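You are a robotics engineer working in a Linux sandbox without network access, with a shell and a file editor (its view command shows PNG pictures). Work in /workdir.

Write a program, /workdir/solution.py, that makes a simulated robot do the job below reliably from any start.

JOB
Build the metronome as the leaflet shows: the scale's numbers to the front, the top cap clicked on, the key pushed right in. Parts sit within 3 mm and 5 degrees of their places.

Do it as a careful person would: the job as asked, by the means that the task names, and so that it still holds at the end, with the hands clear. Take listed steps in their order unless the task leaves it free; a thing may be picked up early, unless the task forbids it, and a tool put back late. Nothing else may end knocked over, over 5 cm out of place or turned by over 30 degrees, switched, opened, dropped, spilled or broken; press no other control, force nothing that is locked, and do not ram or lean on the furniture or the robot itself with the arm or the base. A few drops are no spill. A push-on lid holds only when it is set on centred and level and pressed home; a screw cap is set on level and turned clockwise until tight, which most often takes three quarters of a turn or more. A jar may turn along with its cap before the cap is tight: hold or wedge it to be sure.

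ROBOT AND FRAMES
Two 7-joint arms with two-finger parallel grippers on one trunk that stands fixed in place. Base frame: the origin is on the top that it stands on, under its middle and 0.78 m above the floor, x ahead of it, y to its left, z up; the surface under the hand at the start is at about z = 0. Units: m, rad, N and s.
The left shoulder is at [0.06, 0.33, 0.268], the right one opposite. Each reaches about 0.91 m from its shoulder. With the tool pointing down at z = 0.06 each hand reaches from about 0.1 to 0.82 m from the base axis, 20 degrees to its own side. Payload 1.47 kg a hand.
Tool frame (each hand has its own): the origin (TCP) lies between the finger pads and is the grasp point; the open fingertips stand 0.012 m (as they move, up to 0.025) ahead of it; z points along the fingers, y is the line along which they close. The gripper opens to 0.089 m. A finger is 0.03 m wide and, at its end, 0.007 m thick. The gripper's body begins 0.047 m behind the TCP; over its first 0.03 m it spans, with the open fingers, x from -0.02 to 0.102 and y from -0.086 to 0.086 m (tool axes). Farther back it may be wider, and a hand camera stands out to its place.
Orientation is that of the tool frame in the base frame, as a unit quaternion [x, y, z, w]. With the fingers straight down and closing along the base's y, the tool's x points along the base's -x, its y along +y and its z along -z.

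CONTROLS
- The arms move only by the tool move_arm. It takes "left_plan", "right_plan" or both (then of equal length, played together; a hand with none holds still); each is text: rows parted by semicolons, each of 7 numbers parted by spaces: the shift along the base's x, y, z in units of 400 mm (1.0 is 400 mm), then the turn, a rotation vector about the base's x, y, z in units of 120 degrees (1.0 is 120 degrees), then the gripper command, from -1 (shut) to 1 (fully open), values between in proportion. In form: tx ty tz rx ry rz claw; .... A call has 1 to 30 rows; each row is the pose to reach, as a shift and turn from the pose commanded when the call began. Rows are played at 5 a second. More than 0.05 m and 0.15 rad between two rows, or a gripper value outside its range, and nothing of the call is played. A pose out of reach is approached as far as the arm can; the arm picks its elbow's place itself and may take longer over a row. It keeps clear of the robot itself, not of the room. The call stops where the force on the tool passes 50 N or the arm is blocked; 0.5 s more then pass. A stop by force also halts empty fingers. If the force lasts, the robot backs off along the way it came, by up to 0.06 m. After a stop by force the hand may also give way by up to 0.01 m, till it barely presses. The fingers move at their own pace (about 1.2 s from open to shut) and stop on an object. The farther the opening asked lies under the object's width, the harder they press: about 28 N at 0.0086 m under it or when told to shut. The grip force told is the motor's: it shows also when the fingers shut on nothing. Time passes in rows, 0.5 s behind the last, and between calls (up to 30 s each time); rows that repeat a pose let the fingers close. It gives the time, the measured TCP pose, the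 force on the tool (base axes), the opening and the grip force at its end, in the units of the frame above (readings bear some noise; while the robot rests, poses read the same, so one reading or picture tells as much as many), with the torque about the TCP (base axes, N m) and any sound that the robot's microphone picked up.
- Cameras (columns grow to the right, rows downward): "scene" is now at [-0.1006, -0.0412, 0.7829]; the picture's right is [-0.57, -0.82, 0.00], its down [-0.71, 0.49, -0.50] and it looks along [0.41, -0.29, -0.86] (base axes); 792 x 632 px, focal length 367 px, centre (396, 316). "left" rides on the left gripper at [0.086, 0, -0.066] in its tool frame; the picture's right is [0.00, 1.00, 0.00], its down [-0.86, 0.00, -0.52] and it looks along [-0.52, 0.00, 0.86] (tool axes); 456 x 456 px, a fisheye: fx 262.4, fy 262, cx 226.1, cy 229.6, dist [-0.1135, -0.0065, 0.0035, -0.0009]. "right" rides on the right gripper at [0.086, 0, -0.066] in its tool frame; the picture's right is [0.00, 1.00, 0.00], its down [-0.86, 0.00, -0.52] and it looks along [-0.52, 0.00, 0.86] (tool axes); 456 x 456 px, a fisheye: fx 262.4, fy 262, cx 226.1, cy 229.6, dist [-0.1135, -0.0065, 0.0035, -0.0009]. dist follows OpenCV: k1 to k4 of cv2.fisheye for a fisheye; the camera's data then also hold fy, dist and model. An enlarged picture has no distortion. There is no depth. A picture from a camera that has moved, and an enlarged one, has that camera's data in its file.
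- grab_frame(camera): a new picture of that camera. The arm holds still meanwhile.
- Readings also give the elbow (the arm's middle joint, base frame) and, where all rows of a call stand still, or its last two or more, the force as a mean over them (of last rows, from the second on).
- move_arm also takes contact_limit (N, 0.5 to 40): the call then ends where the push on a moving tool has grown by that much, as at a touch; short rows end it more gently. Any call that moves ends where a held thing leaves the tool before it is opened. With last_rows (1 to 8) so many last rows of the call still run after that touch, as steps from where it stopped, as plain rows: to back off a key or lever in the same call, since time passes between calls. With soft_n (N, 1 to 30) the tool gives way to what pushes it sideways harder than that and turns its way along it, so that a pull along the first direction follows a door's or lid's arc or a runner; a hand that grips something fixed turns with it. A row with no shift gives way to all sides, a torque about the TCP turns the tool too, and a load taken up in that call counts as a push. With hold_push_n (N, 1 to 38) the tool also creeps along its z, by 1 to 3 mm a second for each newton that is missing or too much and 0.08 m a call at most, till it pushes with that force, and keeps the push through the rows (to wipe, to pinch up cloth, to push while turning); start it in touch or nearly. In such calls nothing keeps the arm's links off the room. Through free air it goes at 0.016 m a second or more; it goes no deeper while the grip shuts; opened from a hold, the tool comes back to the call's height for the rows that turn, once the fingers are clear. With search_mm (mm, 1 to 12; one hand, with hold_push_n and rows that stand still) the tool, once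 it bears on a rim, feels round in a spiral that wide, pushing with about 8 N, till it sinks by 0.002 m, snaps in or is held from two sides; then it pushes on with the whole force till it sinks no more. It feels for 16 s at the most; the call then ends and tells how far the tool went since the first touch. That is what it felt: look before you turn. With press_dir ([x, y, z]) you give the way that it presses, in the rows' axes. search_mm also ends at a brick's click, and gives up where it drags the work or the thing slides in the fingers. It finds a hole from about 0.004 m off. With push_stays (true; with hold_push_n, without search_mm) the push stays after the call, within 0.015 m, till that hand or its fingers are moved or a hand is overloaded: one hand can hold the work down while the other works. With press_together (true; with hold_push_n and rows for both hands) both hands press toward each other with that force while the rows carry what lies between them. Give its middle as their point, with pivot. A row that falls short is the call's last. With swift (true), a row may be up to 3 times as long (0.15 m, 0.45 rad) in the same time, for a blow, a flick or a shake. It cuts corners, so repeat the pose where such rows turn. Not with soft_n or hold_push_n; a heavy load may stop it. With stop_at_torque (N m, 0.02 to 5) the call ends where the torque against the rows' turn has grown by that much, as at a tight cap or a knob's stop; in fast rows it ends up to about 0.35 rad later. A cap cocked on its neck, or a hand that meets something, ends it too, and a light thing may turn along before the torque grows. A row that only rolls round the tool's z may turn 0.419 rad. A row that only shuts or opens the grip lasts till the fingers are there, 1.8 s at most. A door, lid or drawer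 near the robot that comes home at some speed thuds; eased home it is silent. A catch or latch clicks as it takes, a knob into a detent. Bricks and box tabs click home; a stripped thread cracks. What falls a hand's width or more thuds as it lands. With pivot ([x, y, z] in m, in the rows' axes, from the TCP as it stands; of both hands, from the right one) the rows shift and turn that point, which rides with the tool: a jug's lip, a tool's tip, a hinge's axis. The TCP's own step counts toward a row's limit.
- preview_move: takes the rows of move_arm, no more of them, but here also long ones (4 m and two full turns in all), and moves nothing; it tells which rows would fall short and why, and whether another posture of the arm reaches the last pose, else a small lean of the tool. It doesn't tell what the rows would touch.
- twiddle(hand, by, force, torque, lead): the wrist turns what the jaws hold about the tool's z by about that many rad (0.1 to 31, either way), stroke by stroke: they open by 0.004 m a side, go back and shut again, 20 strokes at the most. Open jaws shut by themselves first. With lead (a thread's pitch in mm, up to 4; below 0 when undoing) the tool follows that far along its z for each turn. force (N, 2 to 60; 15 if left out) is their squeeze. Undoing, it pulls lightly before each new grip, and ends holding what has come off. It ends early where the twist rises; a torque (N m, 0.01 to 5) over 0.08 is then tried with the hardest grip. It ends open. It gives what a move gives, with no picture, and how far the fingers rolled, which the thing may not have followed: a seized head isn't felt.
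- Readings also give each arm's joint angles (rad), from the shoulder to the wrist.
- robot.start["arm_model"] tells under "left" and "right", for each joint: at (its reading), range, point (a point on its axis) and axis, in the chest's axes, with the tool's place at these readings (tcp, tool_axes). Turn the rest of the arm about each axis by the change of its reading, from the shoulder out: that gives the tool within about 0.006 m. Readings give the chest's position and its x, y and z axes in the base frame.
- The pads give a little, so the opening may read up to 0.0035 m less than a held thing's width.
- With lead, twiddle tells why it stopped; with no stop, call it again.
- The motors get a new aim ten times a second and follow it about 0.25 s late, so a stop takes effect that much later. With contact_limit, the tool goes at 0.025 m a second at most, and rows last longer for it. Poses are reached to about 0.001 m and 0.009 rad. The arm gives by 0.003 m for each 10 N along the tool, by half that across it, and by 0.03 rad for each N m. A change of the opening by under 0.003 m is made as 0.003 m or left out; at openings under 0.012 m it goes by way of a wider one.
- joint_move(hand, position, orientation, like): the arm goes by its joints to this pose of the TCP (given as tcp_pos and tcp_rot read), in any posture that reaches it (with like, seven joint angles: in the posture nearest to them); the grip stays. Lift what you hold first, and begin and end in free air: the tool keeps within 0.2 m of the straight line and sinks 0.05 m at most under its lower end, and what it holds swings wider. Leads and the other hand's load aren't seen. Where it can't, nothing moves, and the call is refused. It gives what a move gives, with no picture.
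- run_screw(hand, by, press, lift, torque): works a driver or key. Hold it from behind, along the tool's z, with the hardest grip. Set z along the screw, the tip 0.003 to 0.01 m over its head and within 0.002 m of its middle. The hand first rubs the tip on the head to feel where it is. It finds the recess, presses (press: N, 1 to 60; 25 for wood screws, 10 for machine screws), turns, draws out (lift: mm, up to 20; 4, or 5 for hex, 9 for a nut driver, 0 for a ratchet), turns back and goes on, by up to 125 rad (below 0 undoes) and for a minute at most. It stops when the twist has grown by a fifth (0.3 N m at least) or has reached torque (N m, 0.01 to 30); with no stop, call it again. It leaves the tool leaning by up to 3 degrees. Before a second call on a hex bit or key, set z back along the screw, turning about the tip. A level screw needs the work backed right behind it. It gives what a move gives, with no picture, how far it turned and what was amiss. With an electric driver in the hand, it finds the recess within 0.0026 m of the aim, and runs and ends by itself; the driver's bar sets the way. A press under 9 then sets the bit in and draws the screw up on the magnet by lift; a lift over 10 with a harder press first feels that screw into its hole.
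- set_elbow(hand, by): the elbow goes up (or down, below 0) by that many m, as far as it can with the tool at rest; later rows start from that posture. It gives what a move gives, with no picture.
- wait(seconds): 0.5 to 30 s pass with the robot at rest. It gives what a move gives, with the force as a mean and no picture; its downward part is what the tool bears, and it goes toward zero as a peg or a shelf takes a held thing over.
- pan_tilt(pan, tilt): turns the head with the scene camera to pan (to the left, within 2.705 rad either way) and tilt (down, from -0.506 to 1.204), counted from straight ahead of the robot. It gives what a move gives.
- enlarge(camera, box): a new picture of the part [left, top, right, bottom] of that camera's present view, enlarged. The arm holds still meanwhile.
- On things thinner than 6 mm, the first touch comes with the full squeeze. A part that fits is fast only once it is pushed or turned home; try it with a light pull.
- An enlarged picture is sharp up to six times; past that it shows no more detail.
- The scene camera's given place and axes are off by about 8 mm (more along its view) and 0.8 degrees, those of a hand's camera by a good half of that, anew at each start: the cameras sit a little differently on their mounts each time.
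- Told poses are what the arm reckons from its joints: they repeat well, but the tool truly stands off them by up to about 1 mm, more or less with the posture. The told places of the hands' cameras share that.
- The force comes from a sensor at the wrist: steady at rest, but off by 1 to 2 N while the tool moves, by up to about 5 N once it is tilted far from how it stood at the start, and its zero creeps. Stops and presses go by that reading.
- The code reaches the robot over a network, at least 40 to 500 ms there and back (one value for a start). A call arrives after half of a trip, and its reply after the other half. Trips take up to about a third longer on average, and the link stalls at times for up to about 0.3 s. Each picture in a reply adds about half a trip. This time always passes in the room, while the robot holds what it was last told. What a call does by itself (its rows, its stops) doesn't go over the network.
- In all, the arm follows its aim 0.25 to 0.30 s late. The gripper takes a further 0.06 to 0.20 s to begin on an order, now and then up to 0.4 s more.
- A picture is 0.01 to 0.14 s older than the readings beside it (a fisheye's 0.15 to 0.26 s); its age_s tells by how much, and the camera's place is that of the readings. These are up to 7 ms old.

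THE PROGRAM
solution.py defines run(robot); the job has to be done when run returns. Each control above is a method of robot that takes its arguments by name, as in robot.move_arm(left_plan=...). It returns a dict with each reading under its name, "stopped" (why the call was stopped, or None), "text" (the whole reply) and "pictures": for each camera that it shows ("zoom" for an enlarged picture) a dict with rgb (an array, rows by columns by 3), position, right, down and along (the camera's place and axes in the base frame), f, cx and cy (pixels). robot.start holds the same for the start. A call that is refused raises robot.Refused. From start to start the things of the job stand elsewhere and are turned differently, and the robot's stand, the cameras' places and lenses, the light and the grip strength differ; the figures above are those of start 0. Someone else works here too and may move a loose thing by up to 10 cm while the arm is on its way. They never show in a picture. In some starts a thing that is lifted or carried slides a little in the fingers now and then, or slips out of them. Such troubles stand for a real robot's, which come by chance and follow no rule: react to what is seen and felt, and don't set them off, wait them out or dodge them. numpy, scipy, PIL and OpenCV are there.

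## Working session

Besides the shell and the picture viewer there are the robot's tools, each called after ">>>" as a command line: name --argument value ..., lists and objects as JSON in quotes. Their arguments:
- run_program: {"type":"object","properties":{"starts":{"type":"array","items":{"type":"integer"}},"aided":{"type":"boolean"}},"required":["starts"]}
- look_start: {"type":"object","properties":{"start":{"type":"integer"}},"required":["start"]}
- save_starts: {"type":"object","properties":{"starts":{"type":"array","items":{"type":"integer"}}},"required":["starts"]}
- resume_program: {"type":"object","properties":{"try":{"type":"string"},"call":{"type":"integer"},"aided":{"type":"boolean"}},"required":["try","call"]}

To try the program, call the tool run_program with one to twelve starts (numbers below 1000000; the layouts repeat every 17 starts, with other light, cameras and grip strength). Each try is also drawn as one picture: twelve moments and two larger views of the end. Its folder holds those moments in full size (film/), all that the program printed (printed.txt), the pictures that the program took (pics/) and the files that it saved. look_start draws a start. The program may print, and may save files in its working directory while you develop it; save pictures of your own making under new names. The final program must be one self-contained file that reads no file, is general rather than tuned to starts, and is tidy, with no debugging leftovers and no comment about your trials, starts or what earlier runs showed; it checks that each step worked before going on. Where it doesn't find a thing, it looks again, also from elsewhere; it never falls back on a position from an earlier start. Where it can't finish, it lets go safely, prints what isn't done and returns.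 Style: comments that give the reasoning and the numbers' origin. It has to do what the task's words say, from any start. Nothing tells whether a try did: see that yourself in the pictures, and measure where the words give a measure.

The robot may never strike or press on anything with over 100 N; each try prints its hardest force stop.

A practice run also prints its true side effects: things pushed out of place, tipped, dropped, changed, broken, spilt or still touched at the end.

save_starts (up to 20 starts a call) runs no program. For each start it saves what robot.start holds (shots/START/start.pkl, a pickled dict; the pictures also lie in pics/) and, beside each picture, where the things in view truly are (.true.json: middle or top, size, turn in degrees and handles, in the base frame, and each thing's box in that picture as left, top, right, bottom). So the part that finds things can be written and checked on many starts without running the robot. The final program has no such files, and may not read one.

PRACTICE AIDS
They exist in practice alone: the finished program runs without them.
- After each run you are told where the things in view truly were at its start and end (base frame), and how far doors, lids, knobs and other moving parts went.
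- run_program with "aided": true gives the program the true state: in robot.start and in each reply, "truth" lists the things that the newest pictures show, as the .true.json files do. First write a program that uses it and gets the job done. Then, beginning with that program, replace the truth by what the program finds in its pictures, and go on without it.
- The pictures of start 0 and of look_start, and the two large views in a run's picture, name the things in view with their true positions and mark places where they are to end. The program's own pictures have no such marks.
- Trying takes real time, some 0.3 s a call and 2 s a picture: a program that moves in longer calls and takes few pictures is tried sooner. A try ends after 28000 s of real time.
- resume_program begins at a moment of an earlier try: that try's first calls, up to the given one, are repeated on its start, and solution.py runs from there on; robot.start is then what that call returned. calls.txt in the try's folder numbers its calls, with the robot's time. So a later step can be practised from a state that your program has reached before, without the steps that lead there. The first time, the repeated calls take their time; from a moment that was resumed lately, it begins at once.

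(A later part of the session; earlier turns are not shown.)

```bash
cd /workdir && cat src/h_eyes.py
```

```text
# ---------------------------------------------------------------------- eyes

SURE = 0.55             # true fits find over half of their edges
FOUND = 0.42            # chance fits of all but the smallest part find a third at the most
GLIMPSED = 0.35         # enough where a part is known to be, though partly hidden
STANDING = (4, 4, 0.5, 0.3, 0.3, 5)     # spreads for a part that stands on the mat
IN_HAND = (2, 1, 2, 0.7, 1.5, 1)        # and for one in the fingers, in the tool's axes
# For looking over the board: the y looked at, the distance and the hand's yaw.
LOOKOUTS = ((-0.2, 0.48, -90), (0.2, 0.38, -90), (0.03, 0.4, 90), (0.25, 0.3, 90),
            (-0.15, 0.42, 90), (-0.3, 0.42, 0), (0, 0.45, 0))


def best(results):
    return max(results, key=lambda result: result[1], default=(None, 0.0))


class Eyes:
    """Takes the camera round, and keeps the parts' poses on the bench up to date."""

    def __init__(self, robot, bench, hand, helper):
        self.bench, self.hand, self.arm = bench, hand, hand.arm
        self.camera, self.side = Camera(robot, self.arm), Camera(robot, helper.arm, self.arm)
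        self.first_views = []   # of the board, before anything was moved

    def fly(self, place, yaw, lean=0):
        """A move high over the bench, for as long as nothing is known of it."""
        goal = hand_pose(place, yaw * DEG, lean * DEG)
        rows = rows_between(self.arm.aim, goal, swing=yaw * DEG - self.arm.wound_yaw())
        if self.arm.play(rows + [goal] * 2):
            raise Trouble("the arm was stopped on its way")

    def sightings(self, x, y):
        """Seeks the plinth from over (x, y), then looks at it from all round. Returns views with its poses."""
        shape, sightings = self.bench["plinth"].shape, []

        def sight(view, middle, half_size, stances):
            pose, share = best(fit_pose([view], shape, pose, (5, 5, 5, 0.5, 0.5, 2))
                               for pose in sweep(view, shape, middle, half_size, stances, 3))
            note("sight", share)
            if share > FOUND:
                sightings.append((view, pose))
            return pose

        self.fly((x, y, 0.33), -90, 20)
        first = sight(self.camera.look([(0.1, y - 0.25, 0), (0.45, y + 0.25, 0)]),
                      np.array([0.28, y, BOARD_TOP]), (0.12, 0.2), headings(range(-20, 21, 4)))
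        for yaw, lean in ((110, 20), (90, -10), (30, 0), (-60, -10), (-150, 0)) if sightings else ():
            fingers = hand_pose((0, 0, 0), yaw * DEG, lean * DEG)[:2, 2]
            self.fly((*first[:2, 3] - 0.1 * fingers, 0.25), yaw, lean)
            sight(self.camera.look(apply(first, shape.corners), 0.03),
                  place_of(first), (0.03, 0.03), [turn(z=yaw_of(first))])
        return sightings

    def calibrate(self):
        """Finds the plinth, and with it the board and the right camera's true mount."""
        self.fly((0.2, -0.65, 0.33), -130)
        # The work lies before the right arm: straight ahead of it, or to one side.
        for x, y in ((0.29, -0.33), (0.29, -0.48), (0.23, -0.26)):
            self.camera.mount = self.camera.told_mount
            sightings = self.sightings(x, y)
            if len(sightings) >= 4:
                board, miss = self.camera.calibrate(sightings, np.array(rectangle((-60, 60), (-60, 60), 14)) * MM)
                note("board", board, "miss", miss)
                if miss < 3:        # pixels; a false sighting is off by tens of them
                    self.bench.board = self.bench["plinth"].pose = board
                    return
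        raise Trouble("the plinth is not to be seen")

    def calibrate_side(self):
        """Corrects the left camera's mount, so that it shows the plinth where the right one does."""
        plinth = self.bench["plinth"]
        view = self.side.look(plinth.corners(), 0.04)
        pose, share = fit_pose([view], plinth.shape, plinth.pose, (8, 8, 8, 0.4, 0.4, 0.4), tries=6)
        note("side", inv(plinth.pose) @ pose, share)
        if share > GLIMPSED:
            self.side.mount = inv(view.tool) @ plinth.pose @ inv(pose) @ view.camera

    def side_view(self, part, points):
        """For a slim part, a list with the left camera's picture of the points.

        The right camera lies in the plane between the fingers, and so can hardly
        tell how such a part has slid or swung in that plane.
        """
        calibrated = self.side.mount is not self.side.told_mount
        return [self.side.look(points, 0.025)] if part.slim and calibrated else []

    def look_at(self, point, distance, half_size, yaw=-90, slant=0):
        """Takes the empty hand to where it sees the point, from about that side."""
        self.arm.set_opening(FULL_OPENING)
        skin = hand_skin(FULL_OPENING)
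        for change in (0, 20, -20, 45, -45, 90, -90, 135, -135, 180):
            for lean in (18 - slant, 18 - slant / 2, 5, -10):
                pose = hand_pose((0, 0, 0), (yaw + change) * DEG, lean * DEG)
                # Past the fingers, the view is free round a line 18 degrees off the tool's axis.
                seen = place_of(self.camera.mount) + apply(turn(y=-18 * DEG), (0, 0, distance))
                pose = moved_to(pose, point - apply(pose, seen))
                if (self.bench.spare_reach(pose) > 0.02 and self.bench.winding(pose) > -150 * DEG
                        and self.bench.gap(apply(pose, skin), 3 * CLEAR) > 2 * CLEAR):
                    self.hand.travel(pose)
                    return self.camera.look([point], half_size)
        raise Trouble("there is no place to look from")

    def search(self, view, part, middle, half_size, lost):
        """The part's likeliest pose round middle, and its share of edges found."""
        bench = self.bench
        screens = bench.things(*lost)
        likely = [part.pose] if part.fitted else [part.goal()] if part.tries and part.base.fitted else []
        for pose in likely + ([] if part.holder is None else [bench.board @ part.holder]):
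            if view.shows(apply(pose, part.shape.corners)).all():
                views = [view] + self.side_view(part, apply(pose, part.shape.corners))
                pose, share = fit_pose(views, part.shape, pose, part.play, screens, tries=3)
                note("likely", part.name, inv(bench.board) @ pose, share)
                if share > FOUND + part.chance:
                    return pose, 1.0
        if part.holder is not None:
            return None, 0.0

        def stands_free(pose):
            """What seems to stand within another thing is a part of that."""
            inside = min(part.shape.gap(apply(inv(pose) @ there, shape.points()), CLEAR)
                         for shape, there in screens)
            return min(inside, bench.gap(apply(pose, part.shape.corners), CLEAR, *lost) / 3) > -1.5 * MM

        yaws = np.arange(-40, 41, 4) if part.fitted else np.arange(0, 360 / len(part.twins), 8)
        poses = sweep(view, part.shape, np.r_[middle[:2], BOARD_TOP], half_size, headings(yaws), 8)
        return best(result for result in (fit_pose([view], part.shape, pose, STANDING) for pose in poses)
                    if stands_free(result[0]))

    def survey(self, parts):
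        """Looks over the board, from one place after another, till the parts are found."""
        bench, views = self.bench, []
        found = {part: (None, 0.0) for part in parts}
        for y, distance, yaw in LOOKOUTS:
            lost = [part for part in parts if found[part][1] < SURE]
            if not lost and len(views) >= 3:
                break
            middle = apply(bench.board, (-0.02, y, 0))
            views.append(self.look_at(middle, distance, 0.5 * distance, yaw))
            for part in sorted(lost, key=lambda part: -part.size):
                pose, share = self.search(views[-1], part, middle, (0.14, 0.4 * distance), lost)
                note("find", part.name, inv(bench.board) @ pose, share) if share > 0.4 else None
                if share > max(found[part][1], FOUND):
                    found[part] = pose, share
                    bench.put(part, pose)
                if found[part][1]:
                    lost.remove(part)
        self.first_views = self.first_views or views
        for part in parts:
            if not part.fitted:
                part.pose, part.astray = found[part][0], False
        part = bench.loose()[0]
        # After a mishap, the part whose turn it is gets a closer look.
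        if found[part][1] < (SURE if part.tries < 2 else 1) or part.doubts > 1:
            self.hunt(part, views)

    def look_round(self, part):
        """Close views of the part from over it and from three sides."""
        middle = apply(part.pose, part.middle)
        return [self.look_at(middle, 0.19 + part.size / 2, 0.03 + 0.6 * part.size, yaw, slant)
                for yaw, slant in ((-90, 0), (-110, 35), (0, 35), (110, 35))]

    def leads(self, part, views):
        """Yields poses at which a part that may have fallen seems to be, the likeliest first."""
        if part.pose is not None:
            yield part.pose
        lists = [sweep(view, part.shape, apply(self.bench.board, (-0.02, y, 0)), (0.45 * distance,) * 2,
                       part.stances(), 40, before)
                 for view, before, (y, distance, _) in zip(views, self.first_views, LOOKOUTS)]
        if part.last_held is not None:
            lists.sort(key=lambda poses: norm(apply(poses[0], part.middle) - place_of(part.last_held)))
        for poses in zip(*lists):
            yield from poses

    def make_out(self, part, views):
        """The pose near the part's own that fits the views best, however it lies, and its share."""
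        screens, floor = self.bench.things(part), np.r_[apply(part.pose, part.middle)[:2], BOARD_TOP]

        def refine(pose, share_of_spreads):
            longest = pose[:3, :3] @ part.length
            about = shift(*apply(pose, part.middle)) @ turn(z=np.arctan2(longest[1], longest[0]))
            spreads = share_of_spreads * np.array([part.size / MM / 10, 4, 12, 12, 12, 5])
            return fit_pose(views, part.shape, pose, spreads, screens, about, 2)

        starts = [part.pose] + sweep(views[0], part.shape, floor, (0.04, 0.04), part.stances(), 5)
        results = [refine(start, 1) for start in starts]
        if part.name == "scale":        # it may even have landed on its foot
            results += [fit_pose(views, part.shape, shift(*floor) @ heading, (12, 12, 0.5, 1, 1, 25), screens, tries=2)
                        for heading in headings((0, 90))]
        pose = best(refine(best(results)[0] @ spin, 0.5) for spin in part.look_alikes)[0]
        if len(part.twins) > 2:         # it is round: the y axis is laid level, for the fingers to close along
            pose = pose @ turn(z=np.arctan2(pose[2, 1], pose[2, 0]))
        return refine(pose, 0.15)

    def hunt(self, part, views):
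        """Follows up one lead after another, till the part is made out."""
        surveyed, visited, results = part.pose, [], []
        for part.pose in self.leads(part, views):
            middle = apply(part.pose, part.middle)
            if all(norm(middle - other) > 0.03 for other in visited):
                visited.append(middle)
                try:
                    results.append(self.make_out(part, self.look_round(part)))
                    note("hunt", part.name, middle / MM, apply(results[-1][0], part.middle) / MM, tilt_of(results[-1][0]) / DEG, results[-1][1])
                except Trouble:
                    continue
                if results[-1][1] > SURE + part.chance or len(results) == 6:
                    break
        pose, share = best(results)
        part.pose, part.doubts = surveyed, 0
        if share > FOUND + part.chance and (surveyed is None or cdist(
                apply(pose, part.shape.corners), part.corners()).min(axis=1).max() > 4 * MM):
            part.pose, part.astray, part.tumbled = pose, True, True

    def read_scale(self, scale):
        """Tells by the print which face of a scale that has tumbled is its front, and which end its top.

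        The back is blank, and so are the lowest 30 mm of the front.
        """
        views = self.look_round(scale)
        strip = np.array([[(-2, y, z) for y in np.arange(-6, 6.1, 0.5)] for z in np.arange(34, 146, 0.5)]) * MM

        def evidence(pose):
            total = 0
            for view in views:
                if unit(place_of(view.camera) - apply(pose, scale.middle)) @ pose[:3, 0] < -0.25:
                    grey = sample(view.rgb.mean(axis=2).astype(np.float32) + 4, view.project(apply(pose, strip)))
                    marks = np.abs(cv2.GaussianBlur(grey, (0, 0), 1.2) / cv2.blur(grey, (3, 21)) - 1).mean(axis=1)
                    # Print varies the brightness by 4 percent and more, a blank face by under one.
                    shown = view.shows(apply(pose, strip[:, 12]), self.bench.things(scale))
                    total += (np.minimum(marks[shown], 0.04) - 0.015).sum()
            # With nothing else to go by, its foot lies nearest to where the foot was.
            far = norm(place_of(pose) - place_of(scale.pose if scale.last_held is None else scale.last_held))
            note("print", total, far)
            return total - far

        scale.pose = max((scale.pose @ flip @ spin for flip in flips(75) for spin in spins(2)), key=evidence)

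    def read_cap(self, cap):
        """Tells which of the cap's sides is the longer. Like the case's top, it is 0.6 mm off square."""
        view = self.look_at(place_of(cap.pose), 0.3, 0.04)
        self.see(cap, view=view)
        strip = np.array([[(x, y, 8) for x in np.arange(23, 30, 0.1)] for y in np.arange(-20, 20, 0.2)]) * MM

        def rim(spin):
            """Where the wood's red ends. The bevel's glint makes it fall once before, further in."""
            red, green, _ = sample(view.rgb, view.project(apply(cap.pose @ spin, strip))).mean(axis=0).T
            redness = (red - green) / (red + green + 30)
            fall = np.maximum(redness[:-4] - redness[4:], 0)
            return np.flatnonzero(fall >= 0.4 * fall.max())[-1]

        back, left, front, right = map(rim, spins(4))
        note("rim", back + front - left - right)
        if back + front < left + right:
            cap.pose = cap.pose @ turn(z=90 * DEG)

    def see(self, part, turns=(np.eye(4),), view=None):
        """Measures a part from where the hand is."""
        view = view or self.camera.look(part.corners(), 0.015)
        pose, share = best(fit_pose([view], part.shape, part.pose @ spin,
                                    STANDING if part.holder is None else part.play,
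                                    self.bench.things(part), tries=3) for spin in turns)
        note("see", part.name, inv(part.pose) @ pose, share)
        # A fit that has wandered far may have found a few edges of a part that is further off still.
        if share < (0.4 if norm(place_of(pose) - place_of(part.pose)) < 4 * MM else SURE):
            part.doubts += 1
            raise Trouble("the %s is not where it was" % part.name)
        part.pose = pose

    def see_held(self, views=None, must=True):
        """Measures how the part lies in the fingers: it may have slid down or swung."""
        hand, part = self.hand, self.hand.part
        views = views or [self.camera.look(part.corners(), 0.02)] + self.side_view(part, part.corners())
        tool, screens = views[0].tool, self.bench.things(part)
        pads = tool @ shift(z=0.012)
        pose, share = fit_pose(views, part.shape, tool @ hand.taken, IN_HAND, screens, pads, 3)
        slid, slid_share = fit_pose(views, part.shape, shift(z=-0.012) @ tool @ hand.taken,
                                    (1, 1, 9, 0.7, 1.5 if part.name == "key" else 5, 1), screens,
                                    hand_pose(place_of(pads), yaw_of(tool)), 4)
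        if slid_share > share + 0.06 and norm(place_of(pose) - place_of(slid)) > 3 * MM:
            pose, share, hand.taken = slid, slid_share, inv(tool) @ slid
            note("SLID")
        note("held", part.name, inv(tool @ hand.hold) @ pose, share, slid_share)
        if share > GLIMPSED:
            part.pose, hand.hold = pose, inv(tool) @ pose
            hand.taken = hand.hold if part.slim else hand.taken
        elif must:
            raise Trouble("the %s can't be made out in the fingers" % part.name)

    def line_up(self, part, mouth, seen):
        """Measures the held part and the thing seen in the same pictures. mouth: where it is to go in."""
        both = [*part.corners(), *seen.corners()]
        views = [self.camera.look(both, 0.008), *self.side_view(part, both),
                 self.camera.look([apply(mouth, part.nose), apply(part.pose, part.nose)], 0.03)]
        self.see_held(views)
        screens = self.bench.things(seen) if seen in self.bench.kit else [(part.shape, part.pose)]
        pose, share = fit_pose(views, seen.shape, seen.pose, np.multiply(seen.play, 0.7), screens, tries=3)
        note("base", seen.name, inv(seen.pose) @ pose, share)
        if share < GLIMPSED - 0.05:     # it lies in the hand's shadow
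            raise Trouble("the %s is not where it was" % seen.name)
        if part.name != "case":     # which hides too much of the plinth for a close measure
            self.bench.put(seen, pose)

    def inspect(self, part):
        """Measures a part on its seat, and those by it, from two sides. Returns them."""
        names = {"scale": [], "rod": ["movement", "scale"], "case": [],
                 "weight": ["plinth", "movement", "scale", "rod"]}
        things = [self.bench[name] for name in names.get(part.name, [part.base.name])] + [part]
        size = max(thing.size for thing in things)
        middle = np.minimum(apply(part.pose, part.middle), (1, 1, 0.11 if part.slim else 1))
        views = [self.look_at(middle, 0.19 + size / 2, 0.02 + 0.6 * size, yaw, 40) for yaw in part.sides]
        views += self.side_view(part, np.vstack([thing.corners() for thing in things]))
        for thing in things:
            screens = self.bench.things(thing)
            pose, share = fit_pose(views, thing.shape, thing.pose, thing.play, screens, tries=4)
            if thing is part:
                # It may also stand proud of its seat.
                proud = fit_pose(views, part.shape, part.goal(5 * MM), np.add(part.play, 2), screens, tries=4)
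                note("proud", inv(part.goal()) @ proud[0], proud[1])
                pose, share = proud if proud[1] > share + 0.1 else (pose, share)
            note("check", thing.name, inv(thing.goal() if thing.base else self.bench.board) @ pose, share)
            if share > GLIMPSED + thing.chance:
                self.bench.put(thing, pose)
            elif thing is part or thing.name in ("scale", "rod"):
                thing.fitted = False
                raise Trouble("the %s is not on its seat" % thing.name)
        return things

    def see_weight(self):
        """Measures the weight through the case's window. Returns whether it was made out."""
        plinth, weight = self.bench["plinth"], self.bench["weight"]
        close = self.look_at(place_of(weight.ideal()), 0.26, 0.04, 165, 30)
        wide = self.camera.look(plinth.corners(), 0.02)
        self.bench.put(plinth, fit_pose([wide], plinth.shape, plinth.pose, plinth.play,
                                        self.bench.things(plinth), tries=3)[0])
        weight.pose, share = fit_pose([close], weight.shape, weight.ideal(), (2.5, 2.5, 0.2, 1, 1, 0), tries=4)
        note("window", weight.off_centre() / MM, share)
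        return share > GLIMPSED / 2     # it is dark in there
```

```bash
cd /workdir && cat src/j_job.py
```

```text
# ----------------------------------------------------------------------- job

GIVE = 0.4 * MM         # of the arm and the pads together, for each newton of push
PEGS = (14 * MM, 0)     # their middle on the plinth
PEG_PLAY = 2.2 * DEG    # how far the movement can turn on them, either way
ASIDES = np.array([(0, 0), (0, -2), (1.7, 1), (-1.7, 1), (1.7, -1), (-1.7, -1), (0, 2)]) * MM
TRIES = 12              # for each part


class Job:
    def __init__(self, robot):
        self.bench = Bench(robot)
        self.hand = Hand(robot, self.bench)
        self.arm = self.hand.arm
        self.helper = Helper(robot)
        self.eyes = Eyes(robot, self.bench, self.hand, self.helper)
        self.rod_thrown = False

    def over(self, part, tool):
        """The tool's pose, raised till the fingers are clear over the part and what stands by it."""
        top = max(other.corners()[:, 2].max() for other in self.bench.kit
                  if other is part or other.fitted and part.at_seat())
        return shift(z=max(top + 1.5 * CLEAR - apply(tool, hand_skin(0.018))[:, 2].min(), 0)) @ tool

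    def grasp(self, part, grip):
        """Looks at the part from over it and again from around it, and shuts the fingers on it."""
        hand, seated = self.hand, part.at_seat()
        self.arm.set_opening(max(grip.opening, 0.05))
        hand.travel(self.over(part, part.pose @ grip.pose))
        if not (part.astray or seated and part.slim):
            self.eyes.see(part)
        tool = part.pose @ grip.pose
        self.arm.set_opening(grip.opening)
        hand.slide(at_height(tool, self.arm.aim[2, 3]), rest=2)
        if not grip.low or seated:
            hand.slide(tool, 0.005, rest=1, contact_limit=5)
        elif hand.slide(shift(z=5 * MM) @ tool, 0.005, rest=1, contact_limit=5):
            if not hand.slide(shift(z=-1.5 * MM) @ tool, 0.5 * MM, contact_limit=2):
                hand.slide(at_height(self.arm.aim, self.arm.pose[2, 3] + 0.3 * MM))
        note("down", inv(tool) @ self.arm.pose, self.arm.force) if part.astray else None
        if norm(place_of(tool) - place_of(self.arm.pose)) > 2.5 * MM:
            raise Trouble("the fingers met something over the %s" % part.name)
        if not (part.astray or seated):
            self.eyes.see(part, part.look_alikes)
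        hand.close_on(part, grip)

    def rake(self, part):
        """Pushes a part out of a corner with the shut fingertips."""
        hand, (tool, way) = self.hand, self.bench.plan_rake(part)
        self.arm.set_opening(0)
        hand.travel(self.over(part, tool))
        if not hand.slide(tool, MM, contact_limit=2):
            hand.slide(at_height(self.arm.aim, self.arm.pose[2, 3] + 0.5 * MM))
        note("rake", inv(self.bench.board) @ self.arm.pose, inv(tool) @ self.arm.pose, way / MM, self.arm.force)
        hand.slide_by(way, 0.003, contact_limit=3)
        note("raked", inv(self.bench.board) @ self.arm.pose, self.arm.force)
        hand.slide_by(-4 * MM * unit(way))
        hand.slide(self.over(part, self.arm.aim), 0.006)
        part.pose, part.last_held = None, part.pose

    def draw_out(self, part):
        """Draws a key that is part way in back, till it is clear of the case."""
        if part.name == "key" and part.misfit(part.nose)[0] < 0.052:
            self.hand.slide_by(part.goal()[:3, 1] * (part.left_to_go() - 0.056), 0.002)

    def lift(self, part):
        """Lifts the part clear of the mat or its holder, even if it slides on the way."""
        hand = self.hand
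        self.draw_out(part)
        if self.bench.in_holder(part, part.pose):
            hand.slide_by(0.055 * part.pose[:3, 2] * np.sign(part.pose[2, 2]), 0.006, rest=2)
        else:
            hand.slide_by((0, 0, 0.03 if part.astray else 0.012), 0.006, rest=2)
        self.eyes.see_held(must=not hand.grip.makeshift)
        part.astray = False

    def feel_for_hole(self, way, free):
        """Lets the arm's own search find a hole. That moves the aim, which the force then tells."""
        arm, aim = self.arm, self.arm.aim
        self.hand.play([aim] * 3, hold_push_n=5, search_mm=3, press_dir=way.tolist())
        if not arm.reply["stopped"]:
            arm.aim = moved_to(aim, place_of(arm.pose) + GIVE * (free - arm.force))

    def touches(self, part, goal, way, depth):
        """Moves the held part along way toward goal till it touches, and yields the force in free air.

        Where it stops on the hole's rim, depth short of goal, the scale or the rod
        is slid about. That would drag at what stands by then, so the later parts
        are drawn back instead, and tried 2 mm aside.
        """
        hand, stick = self.hand, part.name in ("scale", "rod")
        slid = stick and not hand.grip.makeshift

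        def short():
            return (apply(goal, part.nose) - apply(part.pose, part.nose)) @ way

        start, across = short(), np.array([goal[:3, 0], np.cross(way, goal[:3, 0])])
        for aside in ASIDES[:1 if slid else None] @ across * (0.45 if stick else 1):
            self.arm.trim()
            hand.slide(shift(*aside - short() * way) @ goal @ inv(hand.hold), 0.006, rest=1)
            free = self.arm.force
            # The end of the way is slow: a jolt of 20 mm a second would throw the scale or the rod over.
            if short() < 0.02 or hand.slide_by(way * (short() - 0.019), 0.004, contact_limit=3.5):
                hand.slide_by(way * (short() + 6 * MM), MM, contact_limit=3.5)
            note("left", short() / MM, "force", self.arm.force - free, "at", inv(goal) @ part.pose)
            if slid and abs(short() - depth) < 2.5 * MM:
                self.feel_for_hole(way, free)
                note("search", "at", inv(goal) @ part.pose)
            yield free
            if abs(short() - depth) > 2.5 * MM:
                break
            hand.slide_by(-4 * MM * way, 0.002)
        hand.slide_by(way * (short() - start), 0.004)

    def level_key(self, key):
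        """Lays the key's nose on the floor of the case's slot, to learn its height.

        The camera looks down on the key, and can't tell whether it has sagged.
        """
        hand, sill = self.hand, (0, 28 * MM, 0)
        for rise in (0, 4 * MM, -4 * MM, 8 * MM):
            outside, inside = (shift(z=rise) @ key.goal(short) @ inv(hand.hold) for short in (0.054, 0.035))
            hand.slide(outside, 0.006, rest=1)
            if hand.slide(inside, 0.002, rest=1, contact_limit=2.5):
                # The slot is 9 mm higher than the key is thick, and has the hole behind its middle.
                hand.slide_by((0, 0, -9 * MM), 0.6 * MM, contact_limit=2)
                sag = apply(key.pose - key.goal(), sill)[2] + 4.5 * MM
                note("sag", sag / MM, rise / MM, bool(self.arm.reply["stopped"]))
                # It swings about the pads, which are as far behind its middle as the sill is ahead.
                swing = turn(*key.pose[0, :3] * -sag / (2 * sill[1]))
                hand.hold = hand.hold @ shift(y=-sill[1]) @ swing @ shift(*sill)
                hand.taken, key.pose = hand.hold, self.arm.pose @ hand.hold
                return
            hand.slide(outside, 0.006)
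        raise Trouble("the key does not find the slot in the case")

    def set_down(self, part, place):
        """Lowers the held part onto the mat or into its holder."""
        into_holder = part.holder_shape and self.bench.in_holder(part, place)
        depth = part.holder_shape.corners[:, 2].max() if into_holder else 0
        for _ in range(4):
            self.hand.travel(shift(z=depth + 0.015) @ place @ inv(self.hand.hold))
            if into_holder:
                holder = Part("holder", part.holder_shape)
                holder.pose = shift(*place_of(place)) @ turn(z=yaw_of(place))
                self.eyes.line_up(part, shift(z=depth) @ place, holder)
                place = holder.pose
            else:
                self.eyes.see_held(must=False)
            for _ in self.touches(part, place, np.array([0, 0, -1.0]), depth):
                if not depth or part.pose[2, 3] - place[2, 3] < depth - 8 * MM:
                    return
        raise Trouble("the %s does not go into its holder" % part.name)

    def insert(self, part):
        """Leads the held part into its seat and presses it. Returns whether it felt home."""
        for attempt in range(4 if part.slim else 3):
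            mouth = part.goal(part.depth)
            self.hand.travel(mouth @ part.hover @ inv(self.hand.hold))
            self.eyes.line_up(part, mouth, part.base)
            goal = part.goal()
            if part.name == "key":
                self.level_key(part)
            if part.name == "weight":
                # It passes the scale's top 3.6 mm off; the rod's tip finds its hole from 2 mm.
                back = apply(inv(part.base.goal()) @ part.goal(part.depth), part.nose)[0] - 2.2 * MM
                goal = goal @ shift(-max(back, 0))
            for free in self.touches(part, goal, goal[:3, :3] @ part.way, part.depth):
                # A push fit bears on its rim even when it is rightly placed.
                if part.left_to_go() < part.depth + {"cap": 1, "key": attempt}.get(part.name, -1.5) * MM:
                    home = self.press(part, free)
                    # Far past its seat, it has gone down beside the hole. The key may have slid in the fingers.
                    if ((home or part.left_to_go() < min(3 * MM, part.depth - MM))
                            and (part.left_to_go() > -5 * MM or part.name == "key")):
                        return home
            self.draw_out(part)
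        raise Trouble("the %s does not go in" % part.name)

    def press(self, part, free):
        """Pushes the held part on in small steps. Returns whether it felt home.

        free is the force that was read in free air.
        """
        way = part.goal()[:3, :3] @ part.way

        def push_on(by):
            load = self.arm.force - free
            aside = load - way * (load @ way)
            if part.name == "key" and part.left_to_go() < part.depth - 3 * MM:
                # A quarter of the push, downward, keeps the movement from tipping on its pegs.
                # Past 2 mm of that, it would be the key that gives way in the fingers.
                sunk = apply(part.goal() - part.pose, part.nose)[2]
                aside[2] = np.clip(aside[2] + 0.25 * load @ way, -3 * (sunk < 2 * MM), 0.5)
            self.hand.slide_by(way * by + 0.4 * GIVE * aside, 0.8 * MM)
            push = (free - self.arm.force) @ way
            self.helper.push_back(push, self.arm.reply)
            profile.append("%.1f:%.0f%s" % (part.left_to_go() / MM, push, self.arm.reply.get("heard", "")))
            return push

        profile = []
        self.arm.heard, felt, push, stalls, home = "", [], 0, 0, False
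        part.presses += 1
        sliding = min(1 + 5 * part.presses, 30)
        for _ in range(30):
            left = part.left_to_go()
            felt.append((left, push))
            # At a stop, 4.5 N more move the hand by under a mm.
            firm = any(push - before > 4.5 and there - left < MM for there, before in felt)
            if part.name == "cap":
                most, home = min(10 + 9 * part.presses, 37), "snap" in self.arm.heard and push > 14
            elif part.name == "key":
                sliding = max(sliding, push) if left > 2.5 * MM else sliding
                most = min(sliding + 11 if left < part.depth - 4 * MM else 11 + 5 * part.presses, 37)
                home = left < 2.5 * MM and firm and push > sliding + 6
            else:
                most, home = 6, left < 2.5 * MM and push > 5
            stalls += push > most
            if home or stalls > 3 or left < -9 * MM:
                break
            push = push_on(min(1.5 * MM, GIVE * (most + 3 - push)))
        for _ in range(12):
            if push < 2.5:
                break
            push = push_on(-GIVE * min(push - 1, 6))
        note("press", *profile, "force", self.arm.force - free, home, inv(part.goal()) @ part.pose)
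        return home or "snap" in self.arm.heard

    def stance(self, part):
        """The pose in which a part with play in its seat is let go.

        The rod can't stand on its round foot: it leans by 1.9 degrees in its bush,
        which takes the weight 3.3 mm aside. The key's push will turn the movement
        on its pegs, and so take the bush 2 mm to the left. So the rod's foot is
        pushed there at once, and the rod is leaned to the right against that, at
        first also a little to the front, so that the weight passes the scale.
        """
        if part.name == "rod":
            turned = turn_about(apply(self.bench["plinth"].pose, (*PEGS, 0)), -PEG_PLAY)
            left = apply(inv(part.goal()), place_of(turned @ part.ideal()))[1] + MM
            return part.goal() @ shift(y=np.clip(left, MM, 3.5 * MM)) @ turn(1.4 * DEG, -0.35 * DEG)
        if part.name == "weight":
            return part.base.goal() @ turn(1.6 * DEG) @ part.seat
        return part.goal()

    def settle(self, part):
        """Brings the held part into its stance and loosens the fingers, so that it comes to rest between them."""
        hand = self.hand
        if part.name in ("weight", "case"):
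            hand.slide(at_height(self.arm.aim, self.arm.pose[2, 3] + MM))
        if part.name in ("rod", "weight"):
            self.eyes.see_held(must=False)
            if not part.at_seat():
                raise Trouble("the %s is beside its seat" % part.name)
        stance = self.stance(part)
        tool = at_height(stance @ inv(hand.hold), self.arm.pose[2, 3])
        hand.slide(tool, 0.6 * MM, rest=1)
        hand.slide_by(0.7 * (place_of(tool) - place_of(self.arm.pose)), rest=1)
        if part.name in ("weight", "case"):
            hand.slide_by((0, 0, -3 * MM), 0.4 * MM, contact_limit=2)
        note("settle", inv(stance) @ part.pose, self.arm.force)
        hand.open(hand.width + 3.5 * MM)
        hand.slide(self.arm.aim, rest=5)
        part.pose = stance
        if part.name == "weight":
            part.base.pose = stance @ inv(part.seat)

    def roll_key(self, key):
        """Turns the seated key toward the upright wing that the leaflet shows."""
        angles, key.roll = np.linspace(0, key.next_roll() - key.roll, 16), key.next_roll()
        self.hand.play([key.pose @ turn(y=angle) @ inv(key.pose) @ self.arm.aim for angle in angles])
        note("rolled", key.roll / DEG, self.arm.force)

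    def turn_movement(self):
        """Draws the movement round to its other stop by the held key, for a rod that leans to the left."""
        # The key first takes up 2 degrees of play in its hole, and is then set straight in that.
        for pivot, by in ((PEGS, 2 * PEG_PLAY + 2.5 * DEG), ((-4 * MM, -12 * MM), -2.5 * DEG)):
            pivot = apply(self.bench["plinth"].pose, (*pivot, 0))
            self.hand.play([turn_about(pivot, angle) @ self.arm.aim for angle in np.linspace(0, by, 16)])
            note("steer", by / DEG, self.arm.force)

    def let_go(self, part):
        self.hand.open(self.hand.grip.opening)
        self.hand.slide(self.over(part, self.arm.aim), rest=1)
        self.helper.withdraw()

    def fit_part(self, part):
        """Moves the part one step on: to a better place for taking it, into its seat, or home in it."""
        seated = part.at_seat()
        if part.name == "scale" and part.tumbled and not seated:
            self.eyes.read_scale(part)
        if part.name == "cap" and tilt_of(part.pose) < 10 * DEG and not seated:
            self.eyes.read_cap(part)
        move = self.bench.plan(part)
        if not move:
            self.rake(part)
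            return
        grip, part.pose, place = move
        if not seated:
            part.roll = -grip.roll
        grip.rank += part.astray        # should it fail, another one is tried next
        note("==", part.name, part.grips.index(grip), seated, place is not None and inv(self.bench.board) @ place)
        self.grasp(part, grip)
        if not seated:
            self.lift(part)
        if place is not None:
            self.set_down(part, place)
            self.let_go(part)
            if self.bench.in_holder(part, place):
                part.pose, part.last_held = place, None
            elif tilt_of(place) > DEG:
                part.pose, part.last_held = None, place
            return
        if part.name == "key":
            self.helper.set_against(self.bench["plinth"].pose)
        home = self.press(part, self.arm.force) if seated else self.insert(part)
        if part.name in ("scale", "rod", "weight", "case"):
            self.settle(part)
        else:
            if part.roll and home:
                self.roll_key(part)
            elif part.name == "key" and self.rod_thrown:
                self.helper.withdraw()
                self.turn_movement()
            part.pose = part.goal()
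        self.let_go(part)
        for thing in self.eyes.inspect(part):
            if thing is part or thing.name in ("scale", "rod"):
                thing.fitted = thing.in_place()
        note("off", part.name, part.off_centre() / MM)
        # A stop that was not felt clearly is felt for once more; the cap must be heard.
        if not home and (part.presses < 2 or part.name == "cap"):
            part.fitted = False
        if part.name == "rod" and part.presses < 3 and norm((part.pose - self.stance(part))[:3, 2]) > 1.5 * DEG:
            part.fitted = False
        if part.name == "weight" and part.presses < 4 and norm(part.off_centre()) > 2.3 * MM:
            part.fitted = False

    def free_hands(self):
        """Leaves what is held in its seat or where it was taken, and draws both hands off."""
        hand, part = self.hand, self.hand.part
        if part and not part.at_seat():
            self.set_down(part, hand.source)
        if part:
            self.let_go(part)
        elif self.bench.board is not None:
            hand.draw_off()
        self.helper.withdraw()

    def fit_all(self):
        """Fits the loose parts in their order. After any trouble, it looks at everything anew."""
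        bench, trouble = self.bench, None
        while bench.loose():
            part = bench.loose()[0]
            part.tries += 1
            if part.tries > TRIES:
                raise trouble or Trouble("the %s does not stay in its place" % part.name)
            try:
                if trouble:
                    self.free_hands()
                    self.eyes.survey([bench["plinth"], *bench.loose()])
                elif part.pose is None:
                    self.eyes.survey(bench.loose())
                if part.pose is None:
                    part.tries += 3
                    raise Trouble("the %s is not to be seen" % part.name)
                self.fit_part(part)
                trouble = None
            except Trouble as reason:
                note("TROUBLE", reason)
                print("Trying again: %s." % reason)
                trouble = reason

    def build(self):
        bench = self.bench
        self.helper.park()
        self.eyes.calibrate()
        self.helper.watch(bench.board)
        self.eyes.calibrate_side()
        self.fit_all()
        # A jolt may have thrown the rod over inside the case.
        for _ in range(2):
            off = bench["weight"].off_centre() if self.eyes.see_weight() else np.zeros(2)
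            if norm(off) < 2.7 * MM or (abs(off[1]) if self.rod_thrown else off[1]) < 1.8 * MM:
                break
            self.rod_thrown, bench["key"].fitted = off[1] > 0, False
            self.fit_all()
        self.hand.travel(hand_pose(apply(bench.board, (-0.02, -0.25, 0.28)), -60 * DEG))

    def give_up(self, reason):
        try:
            self.free_hands()
        except Trouble:
            # The part can't be taken back, so it is lowered on the spot.
            self.arm.move(shift(z=-0.3) @ self.arm.aim, 0.004, contact_limit=3)
            self.hand.open(self.arm.opening + 0.01)
            self.arm.move(shift(z=0.08) @ self.arm.aim, 0.005, contact_limit=8)
            self.helper.withdraw()
        print("Stopped: %s. Not fitted: %s." % (
            reason, ", ".join(part.name for part in self.bench.loose()) or "nothing"))


def run(robot):
    job = Job(robot)
    try:
        job.build()
        print("The metronome is built.")
    except Trouble as reason:
        job.give_up(reason)
```

```bash
cd /workdir && cat src/g_bench.py
```

```text
# --------------------------------------------------------------------- bench

CLEAR = 10 * MM         # kept from all things on the way: rows cut corners by a few mm
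TIGHT = 2 * MM          # the least room that the hand is lowered into: twice its error
MOST_LEAN = 66 * DEG    # of the hand: any further, and its cable socket would touch the mat


class Bench:
    """What stands where: for keeping the hand clear and telling what hides what."""

    def __init__(self, robot):
        self.shoulder = np.add(robot.start["chest position"],
                               robot.start["arm_model"]["right"]["point"][0])
        # The arm keeps its hand 80 mm from the axes of the arms' columns and of the head's post.
        self.trunk, (x, y, z) = Shape().barrel((0, 0, 0), (0, 0, 800), 80), self.shoulder / MM
        for side in (y, -y):
            self.trunk.barrel((x, side, 0), (x, side, z + 50), 80)
        self.kit = make_kit()
        self.fittings, self.surroundings = fittings_shape(), surroundings_shape()
        self.board = None

    def __getitem__(self, name):
        return next(part for part in self.kit if part.name == name)

    def loose(self):
        return [part for part in self.kit if not part.fitted]

    def put(self, part, pose):
        """Gives the part a new pose. What is fitted on it goes along."""
        for other in self.kit:
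            if other.base is part and other.fitted and part.pose is not None:
                self.put(other, pose @ inv(part.pose) @ other.pose)
        part.pose = pose

    def in_holder(self, part, pose):
        """Whether the part is in its holder at this pose, either way up."""
        return (part.holder is not None and np.sin(tilt_of(pose)) < 10 * DEG
                and norm(apply(self.board @ part.holder - pose, part.middle)) < 8 * MM)

    def things(self, *without):
        return [(self.fittings, self.board)] + [(part.shape, part.pose) for part in self.kit
                                                if part.pose is not None and part not in without]

    def gap(self, points, enough, *without):
        """How far the points are from the nearest thing, up to enough."""
        for shape, pose in [(self.surroundings, self.board), (self.trunk, np.eye(4)), *self.things(*without)]:
            enough = shape.gap(apply(inv(pose), points), enough)
        return enough

    def rest_yaw(self, tool):
        """The yaw at which the wrist is unwound there: the camera faces away from the shoulder."""
        outward = place_of(tool) - self.shoulder
        return 0.8 * np.arctan2(outward[1], outward[0])

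    def winding(self, tool):
        """How far the wrist is wound. Wound far to the right, the elbow swings toward the head."""
        return wrap(yaw_of(tool) - self.rest_yaw(tool), middle=20 * DEG)

    def spare_reach(self, tool):
        """By how much the arm could fold further at this pose.

        The wrist joint lies 0.247 m behind the TCP and 0.076 m aside, toward the
        shoulder. The elbow's stop keeps it 0.134 m from there.
        """
        shoulder = apply(inv(tool), self.shoulder)
        return np.hypot(norm(shoulder[:2]) - 0.076, shoulder[2] + 0.247) - 0.134

    def height(self, points):
        """How far the lowest of the points is over the board or, beside it, the table."""
        over_board = (np.abs(apply(inv(self.board), points)[:, :2]) < np.add(BOARD_HALF, TIGHT)).all(axis=1)
        return (points[:, 2] - BOARD_TOP * over_board).min()

    def room_for(self, part, grip, pose):
        """The open hand's clearance at the part, were it there, and on its way up."""
        tool, gap = pose @ grip.pose, CLEAR
        if np.pi - tilt_of(tool) > MOST_LEAN or min(
                self.spare_reach(shift(z=rise) @ tool) for rise in (0, 0.05, 0.1)) < 8 * MM:
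            return 0.0
        skin = apply(tool, hand_skin(grip.opening)) + (0, 0, 4.5 * MM * grip.low)
        if self.height(skin) < TIGHT:
            return 0.0
        # A leaning hand must not end up under the lamp.
        for rise in (0, 0.015, 0.03, 0.05) + (0.12, 0.2) * grip.makeshift:
            if gap > TIGHT:
                gap = self.gap(skin + (0, 0, rise), gap, part)
        return gap

    def takes(self, part, pose, grips):
        """Yields the ways to take the part at pose: their worth, the grip and the twin pose."""
        for grip in grips:
            for twin in part.twins:
                room = self.room_for(part, grip, pose @ twin)
                if room > TIGHT:
                    # Room counts most, then a sure grip, then an unwound wrist.
                    ends = [pose @ twin] + [part.goal(roll=-grip.roll)] * (not grip.makeshift)
                    wound = sum(self.winding(end @ grip.pose) ** 2 for end in ends)
                    # On a fallen part both fingers should reach down alike, with the wrist well up.
                    _, uneven, down = np.abs((pose @ twin @ grip.pose)[2, :3])
                    awkward = (10 * uneven + 2 * max(0.7 - down, 0)) * grip.makeshift
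                    yield min(room, 6 * MM) / MM - grip.rank - wound / 6 - awkward, grip, pose @ twin

    def free_places(self, part, rests):
        """Poses on the mat where the part could lie well apart, the nearest first."""
        places = [self.board @ shift(x, y) for x in (-0.04, -0.01, 0.02) for y in np.arange(-0.3, 0.31, 0.04)]
        for place in sorted(places, key=lambda place: norm(place_of(place) - apply(part.pose, part.middle))):
            for pose in [place @ spin @ rest for rest in rests for spin in spins(12)]:
                on_board = np.abs(apply(inv(self.board) @ pose, part.shape.corners)[:, :2]) < BOARD_HALF
                if on_board.all() and self.gap(apply(pose, part.shape.points()), 2 * CLEAR, part) > 1.5 * CLEAR:
                    yield pose

    def tipped(self, part, grip, place):
        """The pose in which the part is let go at the place.

        Where the hand would lean by over 45 degrees, a squat part is set on its edge
        and drops the rest of the way: they all right themselves from 50 degrees.
        """
        fingers = (place @ grip.pose)[:3, 2]
        excess = np.arccos(np.clip(-fingers[2], -1, 1)) - 45 * DEG
        if part.holder is not None or tilt_of(place) > DEG or excess < DEG:
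            return place
        spin = turn(*unit(np.cross(fingers, (0, 0, -1))) * min(excess, 50 * DEG)) @ moved_to(place, (0, 0, 0))
        return shift(*apply(place, part.middle * (1, 1, 0))) @ part.resting(spin)

    def plan(self, part):
        """The part's next move: the grip, its twin pose, and the place to take it to (None: its seat).

        The search goes backward from the seat: first to places where it stands
        upright, then to places where it lies, and can be taken for those. It
        returns None if the fingers can't get round the part.
        """
        seated = part.at_seat()
        leads = {grip: None for grip in part.grips if not grip.makeshift and self.room_for(
            part, grip, part.goal(roll=part.next_roll() if seated else -grip.roll)) > TIGHT}
        takes = [take[1:] for take in sorted(self.takes(part, part.pose, leads if seated else part.grips),
                                             key=lambda take: -take[0])]
        for grip, pose in takes:
            if grip in leads and (not seated or norm(turn_of(inv(part.goal()) @ pose)) < 12 * DEG):
                return grip, pose, None
        upright = ([self.board @ part.holder @ spin for spin in spins(max(len(part.twins), 2))]
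                   if part.holder_shape else self.free_places(part, part.rests[:1]))
        rests = [rest @ spin for rest in part.rests for spin in spins(2 if part.name == "scale" else 1)]
        lying = [self.free_places(part, rests) for _ in range(2)]
        for places in [upright, *lying] if takes and not seated else ():
            onward = list(leads)
            for place in places:
                if any(worth + grip.rank * (grip.makeshift or grip.low) > 4
                       for worth, grip, _ in self.takes(part, place, onward)):
                    for grip in set(part.grips) - set(leads):
                        if self.room_for(part, grip, self.tipped(part, grip, place)) > 2 * TIGHT:
                            leads[grip] = self.tipped(part, grip, place)
                if any(grip in leads for grip, _ in takes[:3]) and not part.holder_shape:
                    break
            for grip, pose in takes:
                if grip in leads:
                    return grip, pose, leads[grip]
        return None

    def plan_rake(self, part):
        """How the shut fingertips can push a low part to where it has more room: their pose, and the shift."""
        skin, floor = hand_skin(0), max(part.corners()[:, 2].min(), BOARD_TOP) + MM
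        half = part.length * max(0.5 - 0.01 / part.size, 0)
        pushes = [(spot, spin[:3, 0] * far) for spin in spins(8) for far in (0.03, 0.06)
                  for spot in apply(part.pose, part.middle + np.linspace(-half, half, 5))
                  if abs(apply(inv(self.board), spot + spin[:3, 0] * far)[0]) < 0.06
                  and part.corners()[:, 2].max() < 0.07 and not part.at_seat()]
        pushes.sort(key=lambda push: -self.gap(sum(push) + ((0, 0, 0), (0, 0, 0.06)), 0.06, part))

        def free(tool, *without):
            return all(self.spare_reach(pose) > 8 * MM and self.gap(apply(pose, skin), CLEAR, *without) > TIGHT
                       for pose in (shift(z=rise) @ tool for rise in (1.2 * MM, 0.02, 0.04, 0.15)))

        for spot, way in pushes[:40]:
            for lean in (0, -25, 25):
                for back in np.outer((0.013, 0.02, 0.03, 0.045), unit(way)):
                    tips = np.r_[(spot - back)[:2], floor] / MM
                    for grip in grips_at(tips, 0, (0, 90, -90, 45, -45, 135, 180), (lean,), (15 * np.sign(lean),)):
                        if free(grip.pose) and all(free(shift(*step) @ grip.pose, part)
                                                   for step in np.linspace(back + way, 0, 8)):
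                            return grip.pose, back + way
        part.tries += 3         # a new look seldom changes that
        raise Trouble("the hand can't get at the %s" % part.name)


class Hand:
    """The working hand: goes round things, and keeps track of what it holds."""

    def __init__(self, robot, bench):
        self.arm, self.bench = Arm(robot, "right"), bench
        self.part = None        # the part in the fingers
        self.grip = None        # the grip on it
        self.width = None       # the opening on it
        self.source = None      # where it was taken
        self.taken = None       # its pose in the tool's frame as it was taken
        self.hold = None        # and as it was last seen

    def route(self, goal):
        """Rows that lead round or over things to goal, no higher than they must."""
        bench, start = self.bench, self.arm.aim
        swing = bench.rest_yaw(goal) + bench.winding(goal) - self.arm.wound_yaw()
        if self.part:
            skin = np.vstack([hand_skin(self.width), apply(self.hold, self.part.shape.points())])
        else:
            skin = np.vstack([hand_skin(self.arm.opening), hand_skin(self.arm.asked)])

        def gap(pose):
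            points = apply(pose, skin)
            return bench.gap(points, min(CLEAR, bench.height(points)), self.part)

        ends, known = [(end[:2, 3], gap(end)) for end in (start, goal)], {}

        def clear(pose):
            """Close to an end of the way, it may be as tight as it is there."""
            least = min(there + norm(pose[:2, 3] - place) / 4 for place, there in ends)
            return bench.spare_reach(pose) > 2 * MM and gap(pose) > min(least, CLEAR) - 1.5 * MM

        def passable(first, last, by):
            key = (first.tobytes(), last.tobytes())
            if key not in known:
                poses = rows_between(first, last, 0.012, by)
                known[key] = all(map(clear, poses[::-5] + poses))
            return known[key]

        plumb = [hand_pose((0, 0, 0), yaw_of(end)) for end in (start, goal)]

        def legs(stop, out, back):
            first, last = at_height(start, out), at_height(goal, back)
            if stop is None:
                return [(start, first, 0), (first, last, swing), (last, goal, 0)]
            top = max(out, back)
            corners = [start, first] + [moved_to(end, (*stop, height)) for end, height in (
                (start, out), (start, top), (plumb[0], top), (plumb[1], top), (goal, top), (goal, back))]
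            corners += [last, goal]
            return list(zip(corners, corners[1:], (0, 0, 0, 0, swing, 0, 0, 0, 0)))

        def cost(way):
            """Height counts double: a part that slips should not fall far."""
            return len(way) * 0.007 + sum(norm((a - b)[:3, 3] * (1, 1, 2)) for a, b, _ in way)

        # The wrist turns on the way or, where there is no room for that, at a stop.
        stops = [None, start[:2, 3], goal[:2, 3]] + [
            apply(bench.board, (x, y, 0))[:2] for x, end in ((-0.03, 0.3), (0.03, 0.15))
            for y in np.arange(-end, end + 0.01, 0.1)]
        heights = [end[2, 3] + rise for end in (start, goal)
                   for rise in (0, 0.015, 0.03, 0.06, 0.1, 0.15, 0.22, 0.3)]
        for way in sorted((legs(stop, out, back) for stop in stops
                           for out in heights for back in heights), key=cost):
            if all(passable(*leg) for leg in way[-1:] + way):
                return [pose for first, last, by in way if by or not np.allclose(first, last)
                        for pose in rows_between(first, last, 0.025, by) + [last]]
        raise Trouble("there is no clear way for the hand")

    def play(self, poses, **options):
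        """Plays rows; returns whether they all ran. Raises if the part is lost."""
        stopped = self.arm.play(poses, **options)
        note("stop", stopped) if stopped else None
        if self.part:
            self.part.pose = self.arm.pose @ self.hold
            if "left the tool" in (stopped or "") or self.arm.opening < self.width / 2:
                part, self.part = self.part, None
                part.last_held, part.pose = part.pose, None
                raise Trouble("the %s slipped out of the fingers" % part.name)
        return not stopped

    def travel(self, goal):
        self.arm.trim()
        if not self.play(self.route(goal) + [goal]):
            raise Trouble("the arm was stopped on its way")
        note("aim", inv(self.arm.aim) @ self.arm.pose) if norm(place_of(self.arm.aim) - place_of(self.arm.pose)) > 1.5 * MM else None

    def slide(self, goal, step=0.012, rest=0, **options):
        """Goes straight to goal; returns whether it got there."""
        return self.play(rows_between(self.arm.aim, goal, step) + [goal] * rest, **options)

    def slide_by(self, way, step=0.012, rest=0, **options):
        return self.slide(shift(*way) @ self.arm.aim, step, rest, **options)

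    def close_on(self, part, grip):
        self.arm.grip(0.0)
        # The pads give by up to 3.5 mm.
        if not max(grip.width - 4 * MM, grip.width / 3) < self.arm.opening < grip.width + 3 * MM:
            part.doubts += 2
            raise Trouble("the fingers shut to %.1f mm on the %s" % (self.arm.opening / MM, part.name))
        self.part, self.grip, self.width, self.source = part, grip, self.arm.opening, part.pose
        self.taken = self.hold = inv(self.arm.pose) @ part.pose

    def open(self, opening):
        self.part = None
        self.arm.grip(opening)

    def draw_off(self):
        """Opens the empty fingers a little and rises to where they can open fully."""
        self.open(max(self.arm.opening + 0.006, 0.02))
        skin = apply(self.arm.aim, hand_skin(FULL_OPENING))
        rise = max(np.arange(0.03, 0.13, 0.015), key=lambda rise: self.bench.gap(skin + (0, 0, rise), CLEAR))
        self.slide_by((0, 0, rise), 0.005, contact_limit=8)


class Helper:
    """The left hand: it watches from the side, and keeps the loose plinth from sliding away from the key."""

    # Rolled by 35 degrees, its camera sees the plinth, the hand clears the case,
    # and the shut fingers meet the plinth's side with an edge.
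    ROLLED = turn(x=-35 * DEG) @ hand_pose((0, 0, 0), np.pi)

    def __init__(self, robot):
        self.arm, self.trail, self.touching = Arm(robot, "left"), [], False
        self.way = self.free = None

    def park(self):
        """Out of the right arm's way, passing in front of the lamp."""
        self.arm.set_opening(0)
        for place in ((0.24, self.arm.aim[1, 3], 0.46), (0.26, 0.26, 0.48)):
            if self.arm.move(moved_to(self.arm.aim, place)):
                raise Trouble("the left arm was stopped on its way")

    def watch(self, board):
        self.arm.move(board @ shift(0, 0.52, 0.44) @ self.ROLLED, rest=4)
        note("watch", self.arm.joints, np.array(self.arm.reply["left_elbow"]) / MM)

    def set_against(self, plinth):
        near = plinth @ shift(0, 0.078, 0.008) @ self.ROLLED @ shift(z=-finger_reach(0))
        for pose in (moved_to(self.arm.aim, (0.23, 0.1, 0.3)), shift(-0.05, 0.03, 0.1) @ near, near):
            self.trail.append(self.arm.aim)
            if self.arm.move(pose, 0.025, rest=2):
                raise Trouble("the left arm was stopped on its way")
        self.trail.append(near)
        self.way, self.free = -plinth[:3, 1], self.arm.force
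        if not self.arm.move(shift(*0.02 * self.way) @ near, 0.7 * MM, contact_limit=2.5):
            raise Trouble("the left hand found no plinth")
        self.touching = True

    def push_back(self, push, reply):
        """Takes up two thirds of the key's push; the plinth's friction on the mat holds the rest."""
        if self.touching:
            self.arm.read(reply)
            missing = 0.67 * push - (self.free - self.arm.force) @ self.way
            if abs(missing) > 1.5:
                self.arm.move(shift(*0.3 * MM * missing * self.way) @ self.arm.aim)
            note("back", push, missing, (self.free - self.arm.force) @ self.way, self.arm.pose[1, 3] / MM)

    def withdraw(self):
        self.touching = False
        while self.trail:
            self.arm.move(self.trail.pop(), 0.025, rest=1)
```

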